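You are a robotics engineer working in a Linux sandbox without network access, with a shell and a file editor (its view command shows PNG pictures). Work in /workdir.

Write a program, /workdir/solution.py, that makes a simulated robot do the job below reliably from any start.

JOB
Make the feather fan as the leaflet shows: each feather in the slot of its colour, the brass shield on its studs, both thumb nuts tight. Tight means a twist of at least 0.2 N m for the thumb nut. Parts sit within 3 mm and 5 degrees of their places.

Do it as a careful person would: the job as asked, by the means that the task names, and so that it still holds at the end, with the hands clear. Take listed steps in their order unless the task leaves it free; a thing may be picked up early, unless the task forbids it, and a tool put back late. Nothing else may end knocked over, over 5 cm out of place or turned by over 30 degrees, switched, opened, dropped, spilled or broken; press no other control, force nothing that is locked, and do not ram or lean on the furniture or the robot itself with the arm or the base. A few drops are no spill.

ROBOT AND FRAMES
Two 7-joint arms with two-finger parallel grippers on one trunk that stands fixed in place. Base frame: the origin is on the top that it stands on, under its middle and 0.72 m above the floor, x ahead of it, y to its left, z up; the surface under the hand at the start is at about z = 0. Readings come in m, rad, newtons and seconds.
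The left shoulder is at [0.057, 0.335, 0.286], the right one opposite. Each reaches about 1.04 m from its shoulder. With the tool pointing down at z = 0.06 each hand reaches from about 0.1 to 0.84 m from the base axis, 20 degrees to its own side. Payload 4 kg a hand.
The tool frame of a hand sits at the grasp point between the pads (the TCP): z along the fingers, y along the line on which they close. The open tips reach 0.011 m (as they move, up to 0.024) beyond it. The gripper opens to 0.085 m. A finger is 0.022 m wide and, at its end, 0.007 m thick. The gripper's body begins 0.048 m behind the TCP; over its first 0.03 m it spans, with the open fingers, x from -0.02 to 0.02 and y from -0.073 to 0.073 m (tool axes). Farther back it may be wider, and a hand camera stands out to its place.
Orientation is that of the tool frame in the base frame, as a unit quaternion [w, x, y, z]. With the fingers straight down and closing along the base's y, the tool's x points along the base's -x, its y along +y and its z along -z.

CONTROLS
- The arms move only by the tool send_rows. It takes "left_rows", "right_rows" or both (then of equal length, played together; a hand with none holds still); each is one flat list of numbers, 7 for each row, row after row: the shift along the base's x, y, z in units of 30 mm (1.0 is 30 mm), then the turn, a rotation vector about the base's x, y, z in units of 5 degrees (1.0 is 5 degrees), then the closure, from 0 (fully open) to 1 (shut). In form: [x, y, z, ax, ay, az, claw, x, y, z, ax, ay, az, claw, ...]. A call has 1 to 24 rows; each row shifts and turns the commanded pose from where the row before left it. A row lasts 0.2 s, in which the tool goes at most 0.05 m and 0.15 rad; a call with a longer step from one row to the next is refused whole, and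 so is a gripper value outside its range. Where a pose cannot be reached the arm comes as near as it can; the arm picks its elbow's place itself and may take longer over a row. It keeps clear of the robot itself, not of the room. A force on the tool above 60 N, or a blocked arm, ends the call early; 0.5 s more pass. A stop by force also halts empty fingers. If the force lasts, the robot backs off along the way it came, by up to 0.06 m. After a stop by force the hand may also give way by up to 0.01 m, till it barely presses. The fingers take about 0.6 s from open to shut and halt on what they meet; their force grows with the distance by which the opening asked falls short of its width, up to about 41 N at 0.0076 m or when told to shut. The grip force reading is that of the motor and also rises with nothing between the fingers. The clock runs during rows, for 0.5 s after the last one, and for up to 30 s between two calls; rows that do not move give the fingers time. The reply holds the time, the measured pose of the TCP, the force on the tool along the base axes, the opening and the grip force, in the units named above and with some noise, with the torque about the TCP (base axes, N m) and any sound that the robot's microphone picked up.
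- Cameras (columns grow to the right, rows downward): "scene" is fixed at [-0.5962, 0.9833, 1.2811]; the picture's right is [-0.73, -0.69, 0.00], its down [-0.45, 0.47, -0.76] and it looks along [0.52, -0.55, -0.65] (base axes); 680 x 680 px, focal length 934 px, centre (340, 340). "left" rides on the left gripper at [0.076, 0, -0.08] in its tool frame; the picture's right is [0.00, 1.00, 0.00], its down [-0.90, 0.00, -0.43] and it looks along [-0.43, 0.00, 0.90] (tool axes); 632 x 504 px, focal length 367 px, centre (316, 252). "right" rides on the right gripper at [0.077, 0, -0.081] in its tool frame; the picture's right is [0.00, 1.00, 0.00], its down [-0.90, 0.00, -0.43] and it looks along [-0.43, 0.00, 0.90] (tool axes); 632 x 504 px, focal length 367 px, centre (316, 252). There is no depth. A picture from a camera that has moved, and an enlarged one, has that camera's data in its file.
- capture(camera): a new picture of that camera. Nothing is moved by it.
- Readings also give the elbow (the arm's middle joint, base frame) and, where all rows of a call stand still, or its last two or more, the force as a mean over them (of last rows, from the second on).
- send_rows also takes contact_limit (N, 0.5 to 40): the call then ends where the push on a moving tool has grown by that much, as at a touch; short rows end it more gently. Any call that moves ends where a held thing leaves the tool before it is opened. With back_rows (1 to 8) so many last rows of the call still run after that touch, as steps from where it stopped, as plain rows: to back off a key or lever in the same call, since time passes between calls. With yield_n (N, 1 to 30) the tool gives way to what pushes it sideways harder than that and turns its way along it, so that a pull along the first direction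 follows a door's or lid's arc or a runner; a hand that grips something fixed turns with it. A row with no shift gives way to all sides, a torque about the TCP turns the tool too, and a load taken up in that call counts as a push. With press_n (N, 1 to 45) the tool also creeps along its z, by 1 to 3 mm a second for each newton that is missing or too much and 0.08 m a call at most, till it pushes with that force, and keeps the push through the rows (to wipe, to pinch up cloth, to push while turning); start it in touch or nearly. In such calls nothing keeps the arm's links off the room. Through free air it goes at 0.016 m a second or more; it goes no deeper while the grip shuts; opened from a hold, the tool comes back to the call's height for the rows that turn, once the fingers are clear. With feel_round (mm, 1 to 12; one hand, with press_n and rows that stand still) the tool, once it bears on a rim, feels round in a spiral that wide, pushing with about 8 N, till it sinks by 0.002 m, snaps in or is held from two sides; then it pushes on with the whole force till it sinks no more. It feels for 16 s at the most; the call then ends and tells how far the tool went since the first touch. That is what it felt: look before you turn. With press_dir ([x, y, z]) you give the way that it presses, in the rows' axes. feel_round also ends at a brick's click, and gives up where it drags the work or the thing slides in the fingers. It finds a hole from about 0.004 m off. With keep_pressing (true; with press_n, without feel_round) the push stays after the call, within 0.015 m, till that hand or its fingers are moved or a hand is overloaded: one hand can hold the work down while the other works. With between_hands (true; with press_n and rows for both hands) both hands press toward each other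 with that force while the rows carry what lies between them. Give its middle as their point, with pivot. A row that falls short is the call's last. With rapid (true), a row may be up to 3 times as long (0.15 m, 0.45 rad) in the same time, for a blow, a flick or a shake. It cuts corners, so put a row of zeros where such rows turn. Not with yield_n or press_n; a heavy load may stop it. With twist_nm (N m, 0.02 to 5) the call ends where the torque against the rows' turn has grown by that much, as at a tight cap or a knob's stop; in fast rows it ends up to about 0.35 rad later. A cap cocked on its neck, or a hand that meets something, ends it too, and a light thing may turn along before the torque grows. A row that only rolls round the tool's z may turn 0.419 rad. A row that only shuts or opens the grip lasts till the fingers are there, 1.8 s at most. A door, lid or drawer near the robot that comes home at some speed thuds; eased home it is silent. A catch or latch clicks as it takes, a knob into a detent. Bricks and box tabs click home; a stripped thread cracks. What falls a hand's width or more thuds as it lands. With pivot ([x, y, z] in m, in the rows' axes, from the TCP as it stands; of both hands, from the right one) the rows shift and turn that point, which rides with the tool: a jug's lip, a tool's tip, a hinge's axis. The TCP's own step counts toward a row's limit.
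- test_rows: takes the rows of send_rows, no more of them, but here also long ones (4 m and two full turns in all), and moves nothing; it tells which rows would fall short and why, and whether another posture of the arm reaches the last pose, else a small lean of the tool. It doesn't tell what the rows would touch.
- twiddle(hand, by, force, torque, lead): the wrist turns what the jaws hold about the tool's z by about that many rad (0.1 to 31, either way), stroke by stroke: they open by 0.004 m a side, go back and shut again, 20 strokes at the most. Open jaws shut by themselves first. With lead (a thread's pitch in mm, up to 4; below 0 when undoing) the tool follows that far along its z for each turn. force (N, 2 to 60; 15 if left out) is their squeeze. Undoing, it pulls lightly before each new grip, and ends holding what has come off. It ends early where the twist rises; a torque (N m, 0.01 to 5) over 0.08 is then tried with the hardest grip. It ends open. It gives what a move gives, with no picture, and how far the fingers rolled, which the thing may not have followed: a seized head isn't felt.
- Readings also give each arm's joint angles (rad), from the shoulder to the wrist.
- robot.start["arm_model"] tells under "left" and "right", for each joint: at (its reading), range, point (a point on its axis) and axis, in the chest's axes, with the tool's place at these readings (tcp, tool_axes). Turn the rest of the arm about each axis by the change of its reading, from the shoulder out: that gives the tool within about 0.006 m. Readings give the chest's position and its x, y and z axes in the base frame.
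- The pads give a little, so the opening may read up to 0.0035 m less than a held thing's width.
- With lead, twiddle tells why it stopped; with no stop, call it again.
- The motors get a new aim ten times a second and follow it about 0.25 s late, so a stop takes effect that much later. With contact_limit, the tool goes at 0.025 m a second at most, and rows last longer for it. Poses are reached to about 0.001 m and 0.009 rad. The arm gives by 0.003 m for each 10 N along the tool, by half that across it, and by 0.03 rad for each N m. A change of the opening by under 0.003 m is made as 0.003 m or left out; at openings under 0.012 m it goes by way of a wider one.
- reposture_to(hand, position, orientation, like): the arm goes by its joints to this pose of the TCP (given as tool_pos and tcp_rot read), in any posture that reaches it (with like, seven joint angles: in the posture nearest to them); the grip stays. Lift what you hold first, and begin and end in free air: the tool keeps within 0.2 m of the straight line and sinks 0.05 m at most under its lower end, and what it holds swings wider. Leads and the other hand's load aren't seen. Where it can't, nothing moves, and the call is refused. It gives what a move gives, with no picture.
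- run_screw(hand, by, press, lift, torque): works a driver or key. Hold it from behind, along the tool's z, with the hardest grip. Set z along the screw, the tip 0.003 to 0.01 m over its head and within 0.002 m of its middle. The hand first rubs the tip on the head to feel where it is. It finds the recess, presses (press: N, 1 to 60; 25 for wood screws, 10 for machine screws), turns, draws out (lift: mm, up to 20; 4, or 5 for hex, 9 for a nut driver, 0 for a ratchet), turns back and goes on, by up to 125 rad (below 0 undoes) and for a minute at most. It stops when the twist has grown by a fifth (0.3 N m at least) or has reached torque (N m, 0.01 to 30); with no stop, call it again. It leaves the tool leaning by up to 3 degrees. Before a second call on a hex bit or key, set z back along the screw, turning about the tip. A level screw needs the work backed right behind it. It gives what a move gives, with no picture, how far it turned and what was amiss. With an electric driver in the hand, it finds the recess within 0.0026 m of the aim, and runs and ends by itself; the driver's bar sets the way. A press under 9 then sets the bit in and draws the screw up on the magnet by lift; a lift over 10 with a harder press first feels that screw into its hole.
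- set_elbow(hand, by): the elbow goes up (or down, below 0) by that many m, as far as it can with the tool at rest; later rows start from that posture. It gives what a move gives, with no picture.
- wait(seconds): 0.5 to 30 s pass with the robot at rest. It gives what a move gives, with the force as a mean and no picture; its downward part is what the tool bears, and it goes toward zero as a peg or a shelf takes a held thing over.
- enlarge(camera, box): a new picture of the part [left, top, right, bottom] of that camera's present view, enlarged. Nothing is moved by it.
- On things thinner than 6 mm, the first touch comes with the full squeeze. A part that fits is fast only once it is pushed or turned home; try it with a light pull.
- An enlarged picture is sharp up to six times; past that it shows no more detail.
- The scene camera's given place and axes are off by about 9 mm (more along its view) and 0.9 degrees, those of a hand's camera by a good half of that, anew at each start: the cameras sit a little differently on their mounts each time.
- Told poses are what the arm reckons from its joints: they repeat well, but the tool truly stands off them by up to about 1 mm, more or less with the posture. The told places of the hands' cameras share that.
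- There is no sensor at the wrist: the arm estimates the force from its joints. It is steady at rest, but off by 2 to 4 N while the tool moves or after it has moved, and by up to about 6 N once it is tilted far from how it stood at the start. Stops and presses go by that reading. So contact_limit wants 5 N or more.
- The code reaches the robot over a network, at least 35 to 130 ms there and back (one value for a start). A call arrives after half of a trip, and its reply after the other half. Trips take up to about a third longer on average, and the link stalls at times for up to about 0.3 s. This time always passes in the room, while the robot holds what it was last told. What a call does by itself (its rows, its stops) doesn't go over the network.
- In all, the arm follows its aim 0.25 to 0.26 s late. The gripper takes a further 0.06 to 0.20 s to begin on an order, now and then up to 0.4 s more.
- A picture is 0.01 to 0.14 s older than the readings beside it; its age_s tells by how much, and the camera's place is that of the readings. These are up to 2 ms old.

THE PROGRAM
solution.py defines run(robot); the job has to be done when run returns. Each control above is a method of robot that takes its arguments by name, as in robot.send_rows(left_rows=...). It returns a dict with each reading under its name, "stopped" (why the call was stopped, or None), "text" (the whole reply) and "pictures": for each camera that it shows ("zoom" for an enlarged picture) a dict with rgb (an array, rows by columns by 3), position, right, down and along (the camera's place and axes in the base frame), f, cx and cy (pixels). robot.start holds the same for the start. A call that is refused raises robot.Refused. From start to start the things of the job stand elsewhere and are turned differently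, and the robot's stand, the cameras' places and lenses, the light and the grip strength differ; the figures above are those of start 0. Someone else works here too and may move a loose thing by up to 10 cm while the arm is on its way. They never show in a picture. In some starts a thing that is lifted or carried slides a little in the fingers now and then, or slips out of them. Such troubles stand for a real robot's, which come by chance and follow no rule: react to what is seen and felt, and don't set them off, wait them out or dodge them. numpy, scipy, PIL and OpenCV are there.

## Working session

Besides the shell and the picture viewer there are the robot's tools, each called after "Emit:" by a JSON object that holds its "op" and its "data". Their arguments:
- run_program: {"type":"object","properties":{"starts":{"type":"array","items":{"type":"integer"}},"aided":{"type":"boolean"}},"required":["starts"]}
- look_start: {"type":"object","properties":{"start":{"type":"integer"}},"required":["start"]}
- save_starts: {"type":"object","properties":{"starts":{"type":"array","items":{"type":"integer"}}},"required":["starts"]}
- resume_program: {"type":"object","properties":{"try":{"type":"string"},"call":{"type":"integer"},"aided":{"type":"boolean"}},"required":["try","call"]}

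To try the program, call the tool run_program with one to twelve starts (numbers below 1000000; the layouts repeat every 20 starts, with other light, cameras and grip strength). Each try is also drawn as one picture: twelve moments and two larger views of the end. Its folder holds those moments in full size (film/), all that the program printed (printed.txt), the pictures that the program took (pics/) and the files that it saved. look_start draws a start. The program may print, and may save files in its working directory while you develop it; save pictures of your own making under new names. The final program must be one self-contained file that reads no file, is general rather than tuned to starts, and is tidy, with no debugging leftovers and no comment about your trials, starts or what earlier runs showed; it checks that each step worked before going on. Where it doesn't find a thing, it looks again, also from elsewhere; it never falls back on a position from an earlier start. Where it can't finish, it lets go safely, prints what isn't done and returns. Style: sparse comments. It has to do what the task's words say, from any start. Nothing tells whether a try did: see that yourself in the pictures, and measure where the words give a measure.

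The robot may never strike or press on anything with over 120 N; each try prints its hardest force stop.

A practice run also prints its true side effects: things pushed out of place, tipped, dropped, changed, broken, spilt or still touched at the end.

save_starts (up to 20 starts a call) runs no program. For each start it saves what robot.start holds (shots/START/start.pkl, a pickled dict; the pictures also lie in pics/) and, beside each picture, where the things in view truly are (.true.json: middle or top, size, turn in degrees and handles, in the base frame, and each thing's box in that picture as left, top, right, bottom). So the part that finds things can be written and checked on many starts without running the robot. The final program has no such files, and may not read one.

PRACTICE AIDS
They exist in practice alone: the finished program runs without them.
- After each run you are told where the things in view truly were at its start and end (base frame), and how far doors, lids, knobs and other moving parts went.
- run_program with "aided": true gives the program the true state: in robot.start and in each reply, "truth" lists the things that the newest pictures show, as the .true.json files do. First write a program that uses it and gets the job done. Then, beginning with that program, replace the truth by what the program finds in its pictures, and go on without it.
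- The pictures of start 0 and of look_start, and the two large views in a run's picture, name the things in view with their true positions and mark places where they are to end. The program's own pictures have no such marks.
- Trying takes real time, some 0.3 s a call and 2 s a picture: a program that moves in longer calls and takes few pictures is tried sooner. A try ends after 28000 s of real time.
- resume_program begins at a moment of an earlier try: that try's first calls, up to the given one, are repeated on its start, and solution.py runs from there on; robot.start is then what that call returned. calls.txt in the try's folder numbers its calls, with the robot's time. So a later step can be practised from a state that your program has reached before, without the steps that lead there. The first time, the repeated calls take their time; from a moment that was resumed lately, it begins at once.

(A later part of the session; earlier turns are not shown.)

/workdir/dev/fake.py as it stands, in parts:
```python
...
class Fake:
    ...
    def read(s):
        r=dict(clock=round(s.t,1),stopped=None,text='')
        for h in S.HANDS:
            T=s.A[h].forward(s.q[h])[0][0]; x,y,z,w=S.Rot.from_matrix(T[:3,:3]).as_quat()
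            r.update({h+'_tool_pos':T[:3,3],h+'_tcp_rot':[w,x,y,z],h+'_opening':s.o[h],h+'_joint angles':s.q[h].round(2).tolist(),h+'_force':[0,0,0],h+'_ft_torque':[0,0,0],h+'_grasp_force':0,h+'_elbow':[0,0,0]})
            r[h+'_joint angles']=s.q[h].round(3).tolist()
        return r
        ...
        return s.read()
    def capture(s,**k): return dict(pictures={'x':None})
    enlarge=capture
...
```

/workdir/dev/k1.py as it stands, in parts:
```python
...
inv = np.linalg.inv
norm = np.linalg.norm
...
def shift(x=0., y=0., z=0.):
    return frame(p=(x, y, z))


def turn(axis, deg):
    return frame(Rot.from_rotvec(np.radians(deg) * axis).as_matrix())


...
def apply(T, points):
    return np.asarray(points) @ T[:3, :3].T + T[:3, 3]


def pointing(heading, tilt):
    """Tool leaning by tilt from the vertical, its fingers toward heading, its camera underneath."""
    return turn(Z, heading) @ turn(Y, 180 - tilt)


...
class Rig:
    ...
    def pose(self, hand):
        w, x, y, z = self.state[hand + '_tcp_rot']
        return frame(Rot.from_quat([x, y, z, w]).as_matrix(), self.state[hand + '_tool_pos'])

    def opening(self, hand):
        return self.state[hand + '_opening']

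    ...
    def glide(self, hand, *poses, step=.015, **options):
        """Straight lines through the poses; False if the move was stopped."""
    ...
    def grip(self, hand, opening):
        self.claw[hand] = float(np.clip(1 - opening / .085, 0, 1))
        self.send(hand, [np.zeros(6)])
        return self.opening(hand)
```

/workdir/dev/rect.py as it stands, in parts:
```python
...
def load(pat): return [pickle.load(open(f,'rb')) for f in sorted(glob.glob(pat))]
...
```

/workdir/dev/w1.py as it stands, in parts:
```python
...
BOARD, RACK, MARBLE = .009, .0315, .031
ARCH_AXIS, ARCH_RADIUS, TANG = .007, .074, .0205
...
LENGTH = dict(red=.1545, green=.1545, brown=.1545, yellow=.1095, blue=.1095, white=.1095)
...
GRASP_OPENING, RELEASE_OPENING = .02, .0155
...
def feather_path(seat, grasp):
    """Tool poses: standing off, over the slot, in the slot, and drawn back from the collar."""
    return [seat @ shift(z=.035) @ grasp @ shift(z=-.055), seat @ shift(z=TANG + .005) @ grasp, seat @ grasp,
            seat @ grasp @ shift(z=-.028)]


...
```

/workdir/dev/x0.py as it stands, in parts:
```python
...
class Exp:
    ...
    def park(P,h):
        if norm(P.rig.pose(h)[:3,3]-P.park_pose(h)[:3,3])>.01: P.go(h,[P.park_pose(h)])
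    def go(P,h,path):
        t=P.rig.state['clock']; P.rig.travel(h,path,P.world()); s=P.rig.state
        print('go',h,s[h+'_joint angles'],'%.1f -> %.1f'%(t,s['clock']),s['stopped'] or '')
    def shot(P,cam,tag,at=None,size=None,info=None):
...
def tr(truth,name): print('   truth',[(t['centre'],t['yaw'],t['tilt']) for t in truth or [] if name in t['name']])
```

View /workdir/pics/m.png

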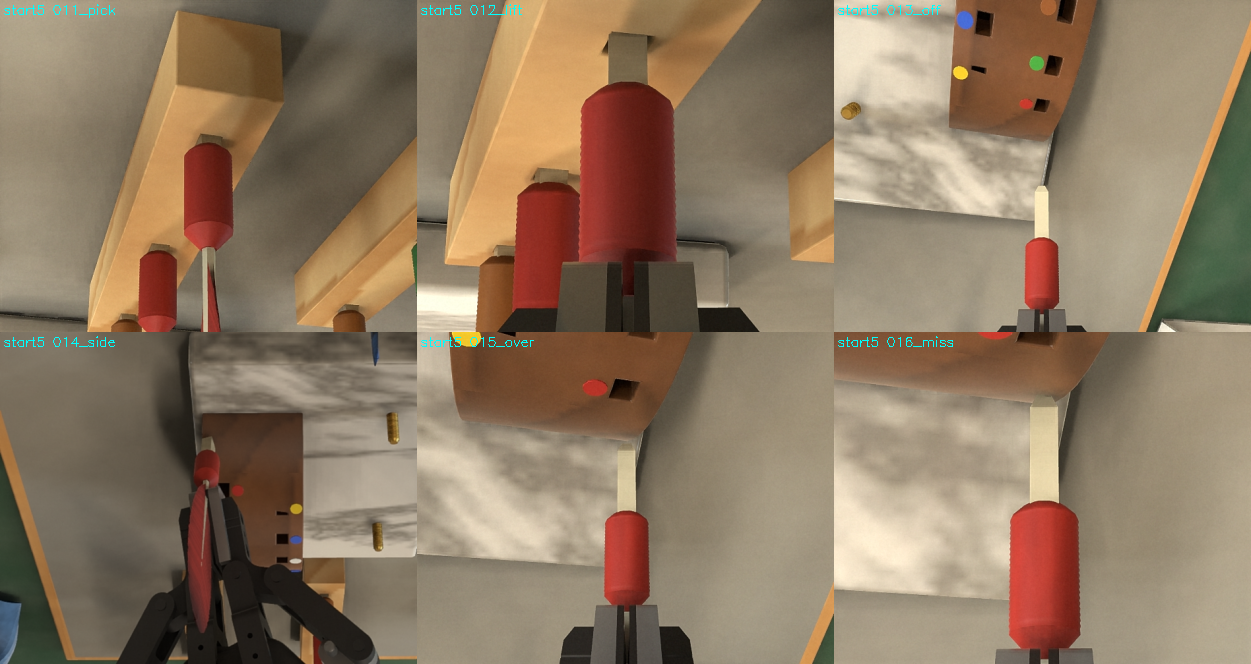

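```bash
cd /workdir; ls runs/016_start5/film; sed -n 24,50p runs/016_start5/calls.txt | cut -c1-220
```

```text
00_0s.png
01_10s.png
02_17s.png
03_34s.png
04_48s.png
05_64s.png
06_70s.png
07_83s.png
08_101s.png
09_116s.png
10_124s.png
11_125s.png
24 53.2 s reposture_to
25 53.3 s enlarge
26 63.8 s send_rows
27 67.4 s reposture_to
28 70.2 s reposture_to
29 70.3 s enlarge
30 72.8 s send_rows
31 73.8 s send_rows
32 76.8 s send_rows
33 76.9 s enlarge
34 83.2 s reposture_to
35 95.3 s reposture_to
36 95.4 s enlarge
37 97.2 s send_rows
38 97.4 s enlarge
39 97.5 s enlarge
40 99.6 s send_rows
41 99.7 s enlarge
42 100.5 s send_rows
43 101.4 s send_rows
44 103.5 s send_rows
45 103.7 s enlarge
46 104.5 s send_rows
47 105.5 s send_rows
48 107.8 s send_rows
49 108.0 s enlarge
50 108.8 s send_rows
```

View /workdir/runs/016_start5/film.png

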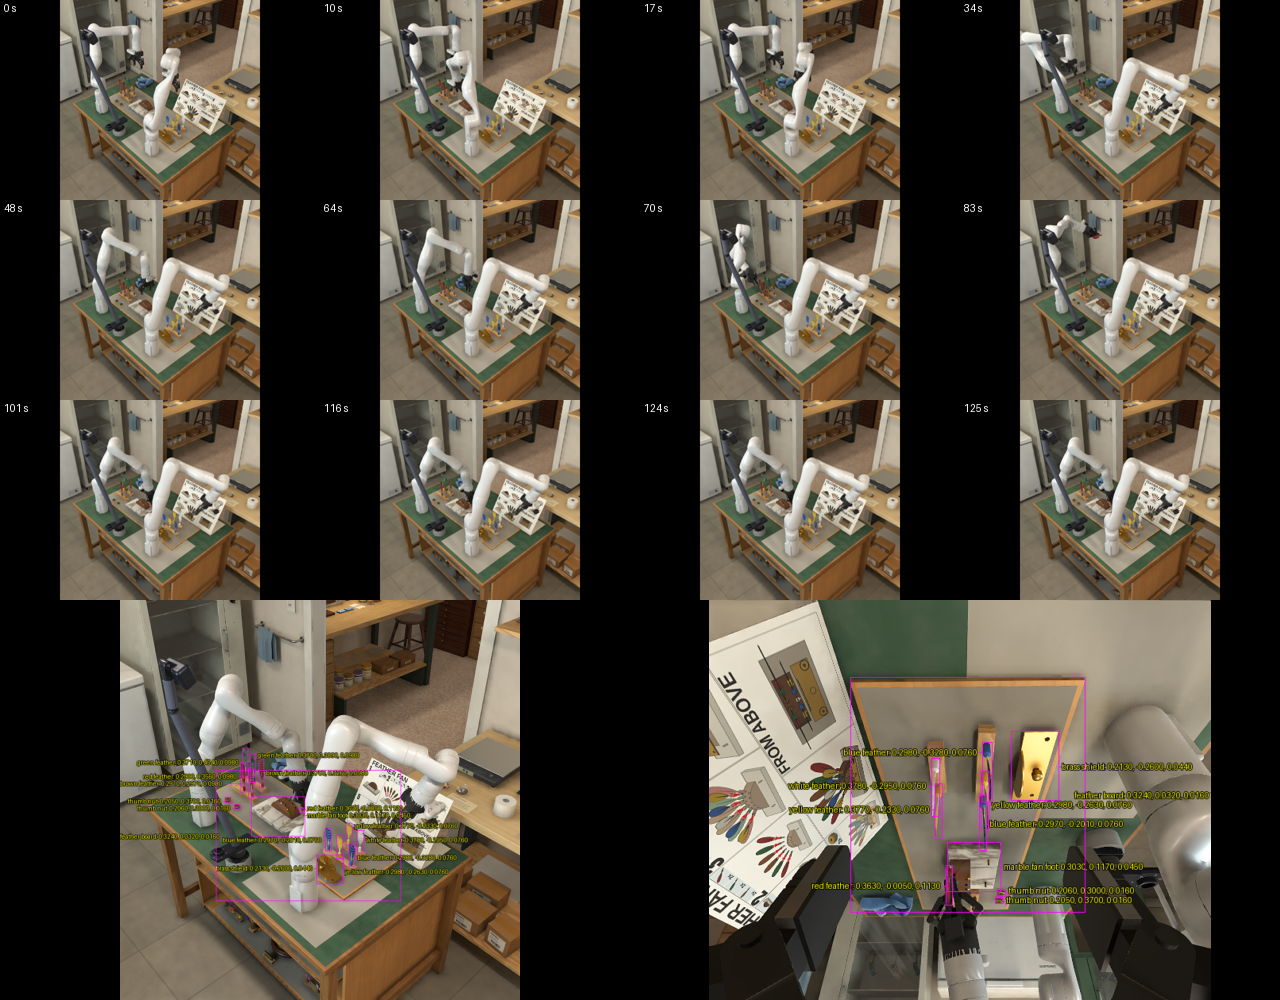

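```bash
cd /workdir; python - <<'E'
import pickle,glob
for s in (5,1):
  last=None
  for f in sorted(glob.glob(f'runs/016_start{s}/shot_*.pkl')):
    d=pickle.load(open(f,'rb')); t=[(x['centre'],x['yaw']) for x in d['truth'] or [] if 'foot' in x['name']]
    if t and t!=last: print(s,f[-18:],t); last=t
E
grep -E "stroke|still|tight|hard|free|felt|first|back|  q |nut|shield|truth|variant|feel" runs/016_start14/printed.txt | cut -c1-230 | head -120
```

```text
5 0_survey_right.pkl [([0.31, 0.085, 0.045], -90.0)]
5 /shot_012_lift.pkl [([0.303, 0.114, 0.071], -89.0)]
5 5/shot_013_off.pkl [([0.303, 0.117, 0.045], -89.0)]
1 0_survey_right.pkl [([0.31, 0.085, 0.045], -90.0)]
1 /shot_066_miss.pkl [([0.309, 0.085, 0.045], -90.0)]
variant 1
   truth [([0.215, -0.29, 0.044], -90.0, 0)]
   truth [([0.215, -0.29, 0.044], -90.0, 0)]
   truth [([0.215, -0.289, 0.044], -90.0, 0)]
   truth [([0.257, -0.24, 0.143], -90.0, 0)]
   truth [([0.254, 0.085, 0.127], -90.0, 0)]
   truth [([0.285, 0.085, 0.078], -90.0, 0)]
   truth [([0.285, 0.085, 0.058], -90.0, 0)]
   truth [([0.215, 0.27, 0.016], -90.0, 0), ([0.215, 0.34, 0.016], -90.0, 0)]
   truth [([0.215, 0.27, 0.016], -90.0, 0), ([0.215, 0.34, 0.016], -90.0, 0)]
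   truth [([0.215, 0.27, 0.016], -90.0, 0), ([0.215, 0.34, 0.016], -90.0, 0)]
   truth [([0.274, 0.017, 0.056], -86.0, 0), ([0.215, 0.34, 0.016], -90.0, 0)]
  felt t 717.5 p [0.2687 0.0144 0.0683] err [-0.5279 -0.9995 -6.9762] [ 0.7 -0.1  0.1] F [0.6, 0.8, 0.1] M [-0.58, 0.05, 0.08] open 0.0248 43.6 stopped in row 2 (right hand): it sank and bears again, or is held fro
   truth [([0.272, 0.017, 0.046], -80.0, 0), ([0.215, 0.34, 0.016], -90.0, 0)]
  first t 722.2 p [0.2689 0.0192 0.0681] F [0.1, 1.9, 0.1] M [-0.3, 0.14, 0.26] open 0.0248 44.1 
  back t 726.5 p [0.2685 0.0144 0.0633] err [-0.5212  0.4562  0.5564] [-0.1  0.4  0. ] F [1.7, -0.2, 0.9] M [-0.29, 0.02, 0.16] open 0.034 0.0 
   q [ 0.949  0.541 -0.138  2.122  0.319  0.36   2.485] [0.1899, -0.1569, 0.647]
  stroke 0 t 730.5 p [0.2692 0.019  0.0631] err [0.1894 0.9414 0.3041] [-0.4 -0.2  0.1] F [1.9, 2.5, 1.4] M [-0.23, 0.12, 0.37] open 0.0248 42.1 
  stroke 1 t 736.6 p [0.2689 0.0193 0.0629] err [-0.1106  1.2414  0.1041] [0.1 0.  0.1] F [1.2, 2.1, 3.7] M [-0.52, -0.01, 0.19] open 0.0248 42.2 
  stroke 2 t 743.8 p [0.2701 0.0184 0.0628] err [1.0894 0.3414 0.0041] [ 0.  -0.1  0.2] F [2.9, 0.8, -1.2] M [-0.35, 0.18, 0.17] open 0.0248 41.6 
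   q [ 0.562  0.658 -0.7    2.112  0.972  0.564  1.862] [0.2793, -0.2009, 0.6209]
  stroke 3 t 750.1 p [0.2689 0.0192 0.0629] err [-0.1106  1.1414  0.1041] [ 0.1  0.  -0.3] F [-0.3, 2.5, 1.8] M [-0.39, -0.1, 0.23] open 0.0248 19.2 
  stroke 4 t 756.2 p [0.269  0.0193 0.0623] err [-0.0106  1.2414 -0.4959] [-0.2 -0.  -0.6] F [1.2, 3.8, 1.0] M [-0.45, 0.07, 0.12] open 0.0255 16.5 
  stroke 5 t 762.2 p [0.2691 0.0193 0.0617] err [ 0.0894  1.2414 -1.0959] [-0.1  0.1 -0.2] F [0.9, 4.0, -0.3] M [-0.18, 0.14, 0.0] open 0.026 20.3 
   q [ 0.297  0.942 -1.201  2.11   1.309  0.96   1.595] [0.385, -0.2402, 0.5381]
  stroke 6 t 768.4 p [0.2692 0.0188 0.0627] err [ 0.1894  0.7414 -0.0959] [-0.1 -0.1 -0.2] F [-0.3, 2.5, 1.0] M [-0.38, 0.12, 0.24] open 0.0255 16.4 
  stroke 7 t 775.1 p [0.2694 0.0186 0.063 ] err [0.3894 0.5414 0.2041] [-0.1 -0.1 -0.5] F [2.2, 3.1, 0.8] M [-0.43, 0.08, 0.46] open 0.0248 21.1 
  stroke 8 t 782.2 p [0.2687 0.0191 0.0626] err [-0.3106  1.0414 -0.1959] [ 0.3 -0.1 -0.4] F [0.2, 2.3, 1.7] M [-0.35, 0.15, 0.16] open 0.0248 20.3 
   q [ 0.258  1.051 -1.328  2.112  1.379  1.103  1.55 ] [0.4122, -0.247, 0.5]
  stroke 9 t 788.7 p [0.2686 0.0192 0.0622] err [-0.4106  1.1414 -0.5959] [-0.2 -0.   0.1] F [-0.4, 3.3, 0.8] M [-0.38, -0.18, 0.27] open 0.0248 19.6 
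  stroke 10 t 795.3 p [0.2695 0.0186 0.0623] err [ 0.4894  0.5414 -0.4959] [-0.3  0.  -0.3] F [1.1, 2.2, 0.7] M [-0.3, 0.05, 0.27] open 0.0248 17.8 
  stroke 11 t 802.5 p [0.269  0.0186 0.0618] err [-0.0106  0.5414 -0.9959] [-0.2  0.3  5.3] F [0.4, 1.1, 0.3] M [-0.49, -0.02, 0.3] open 0.0248 18.6 stopped in row 11 (right hand): the torque grew by the amount asked; t
  still t 803.8 p [0.269  0.0186 0.0618] F [0.4, 0.9, 0.5] M [-0.51, -0.03, 0.27] open 0.0248 18.6 
   truth [([0.272, 0.017, 0.044], 36.0, 0), ([0.215, 0.34, 0.016], -90.0, 0)]
   q [ 0.26   1.112 -1.391  2.105  1.407  1.194  1.522] [0.4251, -0.244, 0.478]
  stroke 12 t 809.4 p [0.2697 0.0182 0.063 ] err [0.6894 0.1414 0.2041] [ 0.  -0.1 -0.2] F [2.2, 1.5, -0.2] M [-0.26, -0.27, 0.31] open 0.0248 20.5 
  stroke 13 t 815.8 p [0.2695 0.0185 0.0621] err [ 0.4894  0.4414 -0.6959] [-0.1 -0.2 -0.6] F [4.7, 1.9, 0.8] M [-0.4, 0.27, 0.4] open 0.0248 20.1 
  stroke 14 t 824.2 p [0.2693 0.0186 0.0625] err [ 0.2894  0.5414 -0.2959] [0.1 0.1 0. ] F [-0.4, 3.2, 0.5] M [-0.49, 0.0, 0.27] open 0.0248 19.5 
   q [ 0.248  1.185 -1.468  2.107  1.438  1.29   1.506] [0.4379, -0.2459, 0.4501]
  stroke 15 t 830.8 p [0.2696 0.0182 0.0623] err [ 0.5894  0.1414 -0.4959] [-0.4 -0.2  0.1] F [-0.2, 0.8, 0.6] M [-0.24, -0.36, 0.3] open 0.0248 19.2 
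  stroke 16 t 836.1 p [0.2698 0.018  0.0629] err [ 0.7894 -0.0586  0.1041] [-0.3 -0.3 -0.1] F [1.5, 0.3, 1.2] M [-0.38, 0.18, 0.16] open 0.0248 19.4 
  stroke 17 t 841.8 p [0.2689 0.0191 0.0622] err [-0.1106  1.0414 -0.5959] [-0.3  0.2 -0.3] F [-0.9, 2.7, 0.5] M [-0.26, 0.15, 0.26] open 0.0248 19.3 
   q [ 0.239  1.262 -1.541  2.114  1.473  1.382  1.494] [0.4499, -0.247, 0.4199]
  stroke 18 t 848.4 p [0.27   0.0179 0.0628] err [ 0.9894 -0.1586  0.0041] [ 0.   0.2 -0.3] F [1.5, 0.0, 0.9] M [-0.32, -0.02, 0.18] open 0.0248 19.0 
  stroke 19 t 854.8 p [0.2699 0.0181 0.0626] err [ 0.8894  0.0414 -0.1959] [-0.1  0.3 -0.3] F [3.1, -3.3, 0.9] M [-0.36, 0.1, 0.15] open 0.0248 19.9 
  stroke 20 t 860.4 p [0.2688 0.0191 0.0626] err [-0.2106  1.0414 -0.1959] [-0.  -0.2 -0.1] F [0.1, 3.6, 2.2] M [-0.47, 0.03, 0.3] open 0.0248 19.8 
   q [ 0.25   1.333 -1.609  2.103  1.492  1.485  1.484] [0.4581, -0.2409, 0.3911]
  stroke 21 t 868.4 p [0.269  0.0191 0.0622] err [-0.0106  1.0414 -0.5959] [-0.1  0.1 -0.1] F [-0.3, 4.0, 0.5] M [-0.18, 0.07, 0.17] open 0.0248 18.9 
  stroke 22 t 876.9 p [0.2697 0.0183 0.0628] err [0.6894 0.2414 0.0041] [-0.2 -0.1  0.1] F [2.5, -3.6, 1.4] M [-0.48, -0.01, 0.11] open 0.0248 18.8 
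  stroke 23 t 882.5 p [0.2693 0.0185 0.0624] err [ 0.2894  0.4414 -0.3959] [-0.2 -0.  -0.1] F [3.6, 0.8, 1.4] M [-0.22, 0.04, 0.31] open 0.0248 19.3 
   q [ 0.264  1.408 -1.677  2.1    1.522  1.587  1.47 ] [0.4629, -0.2341, 0.36]
  stroke 24 t 887.2 p [0.2686 0.015  0.0626] err [-0.4106 -3.0586 -0.1959] [-0.4 -0.9 59.2] F [-0.2, 0.1, 1.1] M [-0.38, 0.07, 0.27] open 0.0248 20.0 stopped in row 5 (right hand): the torque grew by the amount asked; th
  still t 888.4 p [0.2686 0.015  0.0626] F [0.0, 0.0, 1.5] M [-0.39, 0.06, 0.27] open 0.0248 19.6 
   truth [([0.272, 0.016, 0.041], -126.0, 0), ([0.215, 0.34, 0.016], -90.0, 0)]
  stroke 25 t 893.8 p [0.2692 0.0186 0.0623] err [ 0.1894  0.5414 -0.4959] [-0.   0.1 -0.2] F [0.8, 3.1, 1.2] M [-0.43, 0.13, 0.21] open 0.026 16.6 
  stroke 26 t 900.6 p [0.2691 0.0185 0.0622] err [ 0.0894  0.4414 -0.5959] [-0.   0.  -0.6] F [0.6, 2.2, 0.2] M [-0.09, -0.08, 0.24] open 0.0248 20.4 
   q [ 0.267  1.452 -1.724  2.105  1.539  1.648  1.473] [0.4661, -0.232, 0.3421]
  stroke 27 t 906.9 p [0.2695 0.0183 0.062 ] err [ 0.4894  0.2414 -0.7959] [-0.1 -0.2 -0.5] F [0.9, 0.3, 1.2] M [-0.21, -0.06, 0.01] open 0.0248 19.6 
  stroke 28 t 912.5 p [0.2687 0.0186 0.063 ] err [-0.3106  0.5414  0.2041] [ 0.  -0.1  0.1] F [1.6, 0.0, 2.8] M [-0.22, 0.22, 0.33] open 0.0248 18.3 
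  stroke 29 t 916.9 p [0.269 0.015 0.062] err [-0.0106 -3.0586 -0.7959] [-0.5 -1.1 61.1] F [0.4, 0.7, 0.9] M [-0.39, 0.01, 0.17] open 0.0248 20.3 stopped in row 5 (right hand): the torque grew by the amount asked; th
  still t 918.1 p [0.269 0.015 0.062] F [1.4, 0.3, 0.8] M [-0.48, 0.0, 0.18] open 0.0248 20.0 
   truth [([0.272, 0.016, 0.04], -87.0, 0), ([0.215, 0.34, 0.016], -90.0, 0)]
   q [ 0.272  1.449 -1.716  2.103  1.539  1.644  1.457] [0.4648, -0.23, 0.343]
  stroke 30 t 922.2 p [0.2679 0.0149 0.0626] err [-1.1106 -3.1586 -0.1959] [-0.3 -1.  53.5] F [0.0, -0.4, 1.1] M [-0.46, 0.07, 0.56] open 0.0255 20.2 stopped in row 6 (right hand): the torque grew by the amount asked; th
  still t 923.5 p [0.2679 0.0149 0.0626] F [-0.5, 0.3, 1.1] M [-0.45, 0.1, 0.59] open 0.0255 20.3 
   truth [([0.272, 0.016, 0.04], -87.0, 0), ([0.215, 0.34, 0.016], -90.0, 0)]
  stroke 31 t 928.0 p [0.2685 0.0153 0.0627] err [-0.5106 -2.7586 -0.0959] [-0.3 -0.6 53.6] F [0.4, 0.2, 0.1] M [-0.47, -0.41, 0.16] open 0.0255 19.2 stopped in row 6 (right hand): the torque grew by the amount asked; th
  still t 929.2 p [0.2685 0.0153 0.0627] F [0.8, 0.5, 0.2] M [-0.6, -0.39, 0.17] open 0.0255 19.9 
   truth [([0.272, 0.016, 0.04], -87.0, 0), ([0.215, 0.34, 0.016], -90.0, 0)]
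  stroke 32 t 935.3 p [0.269  0.0173 0.0628] err [-0.0106 -0.7586  0.0041] [-0.1 -0.4 15.6] F [0.2, 0.3, 1.5] M [-0.42, -0.03, 0.15] open 0.0255 19.8 stopped in row 11 (right hand): the torque grew by the amount asked; t
  still t 936.5 p [0.269  0.0174 0.0628] F [0.5, -0.1, 1.3] M [-0.46, -0.03, 0.12] open 0.0255 20.1 
   truth [([0.272, 0.016, 0.04], -88.0, 0), ([0.215, 0.34, 0.016], -90.0, 0)]
   q [ 0.272  1.473 -1.738  2.105  1.55   1.669  1.466] [0.466, -0.23, 0.3331]
  stroke 33 t 940.8 p [0.2681 0.0146 0.0627] err [-0.9106 -3.4586 -0.0959] [-0.5 -0.9 59.5] F [-0.1, -1.3, 1.1] M [-0.41, 0.07, 0.06] open 0.0248 17.7 stopped in row 4 (right hand): the torque grew by the amount asked; th
  still t 942.0 p [0.2681 0.0146 0.0627] F [0.2, -1.5, 1.3] M [-0.46, 0.13, 0.08] open 0.0248 17.9 
   truth [([0.272, 0.016, 0.04], -88.0, 0), ([0.215, 0.34, 0.016], -90.0, 0)]
  stroke 34 t 948.2 p [0.2695 0.0182 0.0627] err [ 0.4894  0.1414 -0.0959] [-0.2 -0.3  0.3] F [1.0, 1.3, 1.2] M [-0.39, 0.09, 0.24] open 0.026 19.5 
  stroke 35 t 954.8 p [0.2695 0.0182 0.0623] err [ 0.4894  0.1414 -0.4959] [-0.1 -0.2 -0.2] F [1.4, 1.9, 1.2] M [-0.18, 0.06, 0.36] open 0.026 20.7 
   q [ 0.274  1.471 -1.74   2.1    1.543  1.67   1.47 ] [0.4659, -0.2301, 0.334]
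  stroke 36 t 961.9 p [0.2692 0.0183 0.0625] err [ 0.1894  0.2414 -0.2959] [-0.3 -0.1 -0.3] F [0.5, 1.0, 0.8] M [-0.4, 0.07, 0.3] open 0.026 20.7 
  stroke 37 t 968.3 p [0.269  0.0186 0.063 ] err [-0.0106  0.5414  0.2041] [-0.4 -0.2  0.3] F [1.6, 0.6, 0.5] M [-0.56, 0.18, 0.13] open 0.026 20.6 
  stroke 38 t 974.5 p [0.2691 0.0184 0.0624] err [ 0.0894  0.3414 -0.3959] [-0.3  0.1  0. ] F [0.8, 0.8, 1.1] M [-0.37, 0.04, 0.34] open 0.026 21.0 
   q [ 0.274  1.497 -1.763  2.107  1.557  1.702  1.461] [0.4669, -0.2291, 0.3231]
  stroke 39 t 978.8 p [0.2689 0.0134 0.0628] err [-0.1106 -4.6586  0.0041] [ 0.2 -1.  78.2] F [-0.3, -1.2, 1.1] M [-0.31, -0.18, 0.06] open 0.026 16.3 stopped in row 2 (right hand): the torque grew by the amount asked; th
  still t 980.0 p [0.2689 0.0134 0.0628] F [-0.4, -0.8, 1.1] M [-0.36, -0.24, 0.09] open 0.026 16.3 
   truth [([0.272, 0.016, 0.04], -89.0, 0), ([0.215, 0.34, 0.016], -90.0, 0)]
  stroke 40 t 986.4 p [0.2683 0.0177 0.0621] err [-0.7106 -0.3586 -0.6959] [-0.4 -0.3 19.1] F [0.2, 0.1, -0.5] M [-0.35, 0.02, 0.28] open 0.0253 19.7 stopped in row 11 (right hand): the torque grew by the amount asked; t
  still t 987.6 p [0.2683 0.0177 0.0621] F [0.7, -0.4, -0.4] M [-0.3, 0.0, 0.42] open 0.0253 19.5 
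   truth [([0.272, 0.016, 0.04], -89.0, 0), ([0.215, 0.34, 0.016], -90.0, 0)]
  stroke 41 t 992.8 p [0.2689 0.0154 0.0624] err [-0.1106 -2.6586 -0.3959] [-0.7 -0.9 52.9] F [1.0, -0.2, 0.5] M [-0.3, 0.1, 0.15] open 0.0253 18.7 stopped in row 6 (right hand): the torque grew by the amount asked; th
  still t 994.0 p [0.2688 0.0155 0.0624] F [2.1, -1.2, 0.5] M [-0.25, 0.1, 0.18] open 0.0253 19.4 
   truth [([0.272, 0.016, 0.04], -89.0, 0), ([0.215, 0.34, 0.016], -90.0, 0)]
   q [ 0.265  1.447 -1.714  2.105  1.538  1.634  1.466] [0.4649, -0.233, 0.344]
  stroke 42 t 1000.0 p [0.2692 0.0185 0.0626] err [ 0.1894  0.4414 -0.1959] [-0.2 -0.   0. ] F [0.1, 0.3, 1.4] M [-0.28, -0.12, 0.28] open 0.026 20.5 
  stroke 43 t 1006.5 p [0.2694 0.0181 0.063 ] err [0.3894 0.0414 0.2041] [-0.   0.1 -0.2] F [0.6, 1.0, 1.1] M [-0.27, 0.07, 0.3] open 0.026 20.3 
  stroke 44 t 1011.4 p [0.2689 0.0151 0.0624] err [-0.1106 -2.9586 -0.3959] [-0.1 -0.4 54.2] F [0.4, -0.3, 0.8] M [-0.33, -0.11, 0.33] open 0.0253 19.1 stopped in row 6 (right hand): the torque grew by the amount asked; th
  still t 1012.6 p [0.2689 0.0151 0.0624] F [0.8, -0.6, 0.9] M [-0.29, -0.17, 0.34] open 0.0253 19.5 
   truth [([0.272, 0.016, 0.04], -90.0, 0), ([0.215, 0.34, 0.016], -90.0, 0)]
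  hard t 1017.0 p [0.2694 0.0137 0.0625] F [1.8, -3.4, 1.6] M [-0.25, 0.02, 0.05] open 0.026 43.6 
  tight t 1019.0 p [0.2693 0.0139 0.0625] err [ 0.2788 -0.0438 -0.2436] [-0.  -0.1 -3.3] F [1.9, -1.2, 1.8] M [-0.38, 0.13, 0.2] open 0.026 43.9 stopped in row 5 (right hand): the torque grew by the amount asked; th
  still t 1020.2 p [0.2693 0.0139 0.0624] F [0.4, 0.6, 1.2] M [-0.59, -0.05, 0.39] open 0.026 44.1 
  free t 1022.6 p [0.2693 0.0139 0.0624] F [0.8, 0.0, 1.2] M [-0.54, 0.02, 0.33] open 0.0348 0.0 
  hard t 1025.7 p [0.2695 0.0138 0.0624] F [0.2, 0.7, 1.3] M [-0.58, -0.07, 0.34] open 0.026 43.7 
  tight t 1026.8 p [0.2693 0.0137 0.0624] err [ 0.2788 -0.2438 -0.3436] [-0.1  0.1 -0.8] F [0.3, 0.5, 1.6] M [-0.65, 0.01, 0.32] open 0.026 43.6 stopped in row 3 (right hand): the torque grew by the amount asked; th
  still t 1028.0 p [0.2693 0.0137 0.0623] F [0.6, -1.0, 1.6] M [-0.34, 0.22, 0.27] open 0.026 43.6 
  free t 1030.3 p [0.2693 0.0137 0.0623] F [0.8, -0.2, 1.4] M [-0.47, 0.12, 0.37] open 0.0348 0.1 
   truth [([0.272, 0.016, 0.04], -90.0, 0), ([0.215, 0.34, 0.016], -90.0, 0)]
   truth [([0.272, 0.016, 0.04], -90.0, 0), ([0.215, 0.34, 0.016], -90.0, 0)]
   truth [([0.272, 0.016, 0.04], -90.0, 0), ([0.215, 0.34, 0.016], -90.0, 0)]
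   truth [([0.272, 0.016, 0.04], -90.0, 0), ([0.215, 0.34, 0.016], -90.0, 0)]
   truth [([0.272, 0.016, 0.04], -90.0, 0), ([0.274, 0.155, 0.055], -135.0, 0)]
  felt t 1055.9 p [0.2688 0.1509 0.0689] err [-0.4279 -0.4995 -6.3762] [-0.5 -1.   0.2] F [0.4, 0.1, 1.3] M [-0.46, -0.02, 0.32] open 0.026 43.9 stopped in row 2 (right hand): it sank and bears again, or is held fro
   truth [([0.272, 0.016, 0.04], -90.0, 0), ([0.272, 0.152, 0.046], -136.0, 0)]
  first t 1060.7 p [0.269  0.1547 0.0688] F [1.2, 1.1, 1.0] M [-0.42, 0.32, 0.26] open 0.026 42.8 
  back t 1064.9 p [0.2692 0.1505 0.063 ] err [0.0788 0.0562 0.2543] [0.2 0.  0.1] F [1.2, 0.0, 2.1] M [-0.28, 0.09, 0.18] open 0.0348 0.0 
   q [ 0.962  0.761 -0.391  1.686  0.574  0.691  2.169] [0.229, -0.0972, 0.592]
  stroke 0 t 1068.6 p [0.2685 0.1532 0.0625] err [-0.6104 -1.3588 -0.2128] [-0.8  0.6 29.2] F [0.2, -0.4, 1.2] M [-0.14, -0.12, 0.25] open 0.0253 21.1 stopped in row 8 (right hand): the torque grew by the amount asked; th
  still t 1069.8 p [0.2685 0.1532 0.0626] F [0.3, -0.6, 1.9] M [-0.08, 0.02, 0.39] open 0.0248 42.7 
   truth [([0.272, 0.016, 0.04], -90.0, 0), ([0.272, 0.152, 0.046], 101.0, 0)]
  stroke 1 t 1076.1 p [0.2693 0.1545 0.0628] err [ 0.1896 -0.0588  0.0872] [-0.2  0.5  0.1] F [0.1, 0.7, 1.2] M [-0.24, -0.31, 0.28] open 0.0248 42.6 
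```

```bash
cd /workdir/dev
cat > x5.py <<'E'

def run(robot):
    P=Exp(robot); rig=P.rig; t0=time.time(); var=int(abs(robot.start['left_joint angles'][0])*1000)
    P.park('right'); h='left'; rng=np.random.default_rng(var)
    for n,(k,g) in enumerate(((3,(195,30)),(4,(195,30)),(5,(-105,42)),(0,(195,30)),(1,(195,30)),(2,(-105,42)))):
        src=P.holes[k]; c=src.holds; e=(.011,.0135)[(var+n)%2]; flat=(var//2+n)%3==0
        G=shift(z=.025)@pointing(*g)@shift(.011,0,e-.025)
        off,over,home,back=feather_path(src.pose,G); rig.grip(h,GRASP_OPENING)
        P.go(h,[off,back,home,over]); rig.glide(h,back,home,step=.01); rig.grip(h,0); H=inv(rig.pose(h))@src.pose; t1=rig.state['clock']
        print('##',c,g,'e',e,'flat',flat,'grip',rig.state[h+'_grasp_force'])
        last=[np.zeros(3)]
        def look(tag,save=False):
            truth=P.shot(h,'held_'+tag) if save else robot.capture(camera=h).get('truth')
            F=rig.pose(h)@H; m=apply(F,[0,0,(LENGTH[c]-TANG)/2]); ts=[t for t in truth or [] if t['name']==c+' feather']
            if not ts: print('  ',tag,'unseen',rig.opening(h)); return
            t=min(ts,key=lambda t:norm(t['centre']-m)); d=rig.pose(h)[:3,:3].T@(t['centre']-m)*1000
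            print('  ',tag,'t=%.1f'%(rig.state['clock']-t1),'tool d',d.round(1),'yaw',t['yaw'],'tilt',t['tilt'],'open',rig.opening(h),rig.state[h+'_grasp_force'],'<<<' if norm(d-last[0])>1.9 else '',(rig.state['stopped'] or '')[:90]); last[0]=d
        rig.glide(h,shift(z=.012)@home,step=.006); look('part'); rig.glide(h,shift(z=.05)@home,step=.008); look('lift')
        src.holds=None
        if rig.opening(h)>.009:
            high=shift(z=.19)@home; spot=shift(.36+.02*(n%2),-.03-.02*n,.14)@G
            rig.glide(h,high,step=.03); look('high'); rig.glide(h,shift(z=.08)@spot,spot,step=.03); look('spot')
            if flat and rig.opening(h)>.001:
                spot=shift(z=.08)@spot@turn(Y,-40); rig.glide(h,spot); look('flat')
            for i in range(16):
                if rig.opening(h)<.001: break
                if i%4<2: rig.glide(h,shift(y=.04*(1-i%2))@spot,step=.005); look('move')
                else: rig.state=robot.wait(seconds=2.3); look('wait')
            if rig.opening(h)>.001:
                look('end',True)
                rig.glide(h,shift(*rng.uniform((.24,-.17,.04),(.44,-.06,.12)))@G,step=.03); look('drop')
        rig.grip(h,.06); rig.glide(h,shift(z=.1)@rig.pose(h),step=.03)
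        P.go(h,[shift(.3,-.1,.26)@pointing(180,0)]); tr(P.shot(h,'lying'),c); P.shot('right','lying_r')
    print('real',time.time()-t0)
E
cat k1.py w1.py j0.py x0.py x5.py > ../solution.py; cat >> fake.py <<'E'
E
python - <<'E'
s=open('/workdir/dev/fake.py').read()
s=s.replace("    def capture(s","    def wait(s,seconds): s.t+=seconds; return s.read()\n    def capture(s")
open('/workdir/dev/fake.py','w').write(s)
E
for s in 1 5 9; do python fake.py $s 2>&1 | grep -v "^  " | uniq | tail -24; done
```

```text
LOW EASE left [ 0.45  1.23 -0.37  0.63 -0.66  2.05 -1.07]
LOW EASE left [ 0.44  1.22 -0.37  0.65 -0.65  2.05 -1.06]
LOW EASE left [ 0.43  1.21 -0.36  0.67 -0.65  2.04 -1.04]
LOW EASE left [ 0.42  1.2  -0.36  0.69 -0.64  2.04 -1.03]
LOW EASE left [ 0.41  1.19 -0.36  0.71 -0.64  2.04 -1.02]
LOW EASE left [ 0.4   1.19 -0.36  0.73 -0.63  2.03 -1.01]
LOW EASE left [ 0.4   1.18 -0.36  0.75 -0.63  2.03 -1.  ]
LOW EASE left [ 0.39  1.17 -0.36  0.76 -0.62  2.03 -0.99]
LOW EASE left [ 0.38  1.16 -0.36  0.78 -0.62  2.03 -0.97]
LOW EASE left [ 0.39  1.17 -0.36  0.77 -0.62  2.03 -0.98]
LOW EASE left [ 0.39  1.18 -0.36  0.75 -0.63  2.03 -0.99]
LOW EASE left [ 0.4   1.18 -0.36  0.73 -0.63  2.03 -1.  ]
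LOW EASE left [ 0.41  1.19 -0.36  0.72 -0.64  2.04 -1.01]
LOW EASE left [ 0.42  1.2  -0.36  0.7  -0.64  2.04 -1.02]
LOW EASE left [ 0.43  1.2  -0.36  0.68 -0.65  2.04 -1.03]
LOW EASE left [ 0.43  1.21 -0.36  0.67 -0.65  2.04 -1.05]
LOW EASE left [ 0.44  1.22 -0.36  0.65 -0.65  2.05 -1.06]
LOW EASE left [ 0.45  1.23 -0.37  0.63 -0.66  2.05 -1.07]
LOW EASE left [ 0.46  1.16 -0.33  0.77 -0.59  1.93 -0.98]
go left [1.009, 0.475, -0.081, 1.39, 0.039, 1.278, -1.092] 309.3 -> 311.0 
go left [-0.473, 0.684, 0.476, 1.883, -0.527, 1.419, -0.051] 311.8 -> 317.3 
## red (-105, 42) e 0.011 flat False grip 0
go left [1.14, 0.471, 0.128, 1.396, -0.06, 1.279, -1.008] 369.7 -> 373.2 
real 2.487234354019165
LOW EASE left [ 0.4   1.22 -0.32  0.62 -0.67  2.11 -1.02]
LOW EASE left [ 0.4   1.22 -0.32  0.64 -0.66  2.11 -1.01]
LOW EASE left [ 0.39  1.21 -0.31  0.66 -0.65  2.11 -1.  ]
LOW EASE left [ 0.38  1.2  -0.31  0.68 -0.65  2.1  -0.98]
LOW EASE left [ 0.37  1.19 -0.31  0.7  -0.64  2.1  -0.97]
LOW EASE left [ 0.36  1.19 -0.31  0.71 -0.64  2.1  -0.96]
LOW EASE left [ 0.37  1.19 -0.31  0.7  -0.64  2.1  -0.97]
LOW EASE left [ 0.38  1.2  -0.31  0.68 -0.65  2.1  -0.98]
LOW EASE left [ 0.38  1.21 -0.31  0.67 -0.65  2.1  -0.99]
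LOW EASE left [ 0.39  1.21 -0.31  0.65 -0.66  2.11 -1.  ]
LOW EASE left [ 0.4   1.22 -0.32  0.63 -0.66  2.11 -1.01]
LOW EASE left [ 0.41  1.23 -0.32  0.62 -0.67  2.11 -1.03]
LOW EASE left [ 0.41  1.24 -0.32  0.6  -0.67  2.12 -1.04]
LOW EASE left [ 0.42  1.24 -0.32  0.58 -0.68  2.12 -1.05]
LOW EASE left [ 0.43  1.25 -0.32  0.56 -0.68  2.12 -1.06]
LOW EASE left [ 0.46  1.18 -0.28  0.7  -0.61  1.99 -0.97]
go left [1.046, 0.473, -0.02, 1.391, 0.01, 1.278, -1.067] 252.6 -> 254.3 
go left [-0.118, 0.552, -0.005, 1.841, -0.075, 1.268, -0.108] 255.1 -> 259.1 
## red (195, 30) e 0.011 flat False grip 0
go left [0.984, 0.478, -0.12, 1.388, 0.058, 1.279, -1.107] 310.1 -> 311.9 
go left [-0.474, 0.684, 0.47, 1.889, -0.528, 1.411, -0.051] 312.7 -> 318.2 
## red (-105, 42) e 0.0135 flat False grip 0
go left [1.069, 0.472, 0.016, 1.392, -0.008, 1.278, -1.053] 370.4 -> 373.7 
real 2.5195722579956055
LOW EASE left [ 0.44  1.22 -0.36  0.65 -0.65  2.05 -1.06]
LOW EASE left [ 0.43  1.21 -0.36  0.67 -0.65  2.04 -1.04]
LOW EASE left [ 0.42  1.2  -0.36  0.69 -0.64  2.04 -1.03]
LOW EASE left [ 0.41  1.19 -0.36  0.71 -0.64  2.04 -1.02]
LOW EASE left [ 0.41  1.19 -0.36  0.73 -0.63  2.03 -1.01]
LOW EASE left [ 0.4   1.18 -0.36  0.74 -0.63  2.03 -1.  ]
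LOW EASE left [ 0.39  1.17 -0.36  0.76 -0.62  2.03 -0.99]
LOW EASE left [ 0.38  1.16 -0.36  0.78 -0.62  2.03 -0.98]
LOW EASE left [ 0.39  1.17 -0.36  0.76 -0.62  2.03 -0.98]
LOW EASE left [ 0.39  1.18 -0.36  0.75 -0.63  2.03 -0.99]
LOW EASE left [ 0.4   1.18 -0.36  0.73 -0.63  2.03 -1.  ]
LOW EASE left [ 0.41  1.19 -0.36  0.72 -0.64  2.04 -1.01]
LOW EASE left [ 0.42  1.2  -0.36  0.7  -0.64  2.04 -1.02]
LOW EASE left [ 0.43  1.2  -0.36  0.68 -0.65  2.04 -1.04]
LOW EASE left [ 0.43  1.21 -0.36  0.66 -0.65  2.04 -1.05]
LOW EASE left [ 0.44  1.22 -0.36  0.64 -0.66  2.05 -1.06]
LOW EASE left [ 0.45  1.23 -0.37  0.63 -0.66  2.05 -1.07]
LOW EASE left [ 0.48  1.18 -0.33  0.67 -0.6   1.98 -1.03]
LOW EASE left [ 0.52  1.14 -0.29  0.72 -0.54  1.89 -1.  ]
go left [1.026, 0.475, -0.053, 1.39, 0.025, 1.277, -1.081] 311.4 -> 313.7 
go left [-0.473, 0.684, 0.475, 1.883, -0.527, 1.419, -0.051] 314.5 -> 320.1 
## red (-105, 42) e 0.011 flat False grip 0
go left [1.077, 0.472, 0.028, 1.393, -0.013, 1.277, -1.048] 372.5 -> 376.3 
real 2.4734764099121094
```

```bash
cd /workdir/dev; sed -i 's/spot=shift(z=.08)@spot@turn(Y,-40)/spot=shift(y=.02*n,z=.03)@spot@turn(Y,-28)/' x5.py; cat k1.py w1.py j0.py x0.py x5.py > ../solution.py; for s in 1 5 9; do python fake.py $s 2>&1 | grep -v "^  " | grep -E "LOW|Error|Failed|real" | awk 'NR%25==1||/real/' | tail -6; done
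```

```text
LOW EASE left [ 0.4   1.07 -0.13  0.92 -0.56  1.92 -0.76]
LOW EASE left [ 0.35  1.03 -0.12  1.   -0.53  1.91 -0.69]
LOW EASE left [ 0.39  1.06 -0.13  0.94 -0.55  1.92 -0.73]
real 2.739818811416626
LOW EASE left [ 0.36  1.08 -0.24  0.92 -0.49  1.89 -0.8 ]
LOW EASE left [ 0.31  1.04 -0.23  1.01 -0.46  1.88 -0.73]
LOW EASE left [ 0.35  1.07 -0.23  0.95 -0.49  1.89 -0.78]
real 2.573368787765503
LOW EASE left [ 0.4   1.07 -0.13  0.91 -0.56  1.92 -0.76]
LOW EASE left [ 0.35  1.03 -0.12  1.   -0.53  1.91 -0.69]
LOW EASE left [ 0.39  1.06 -0.12  0.94 -0.55  1.92 -0.73]
real 2.5267903804779053
```

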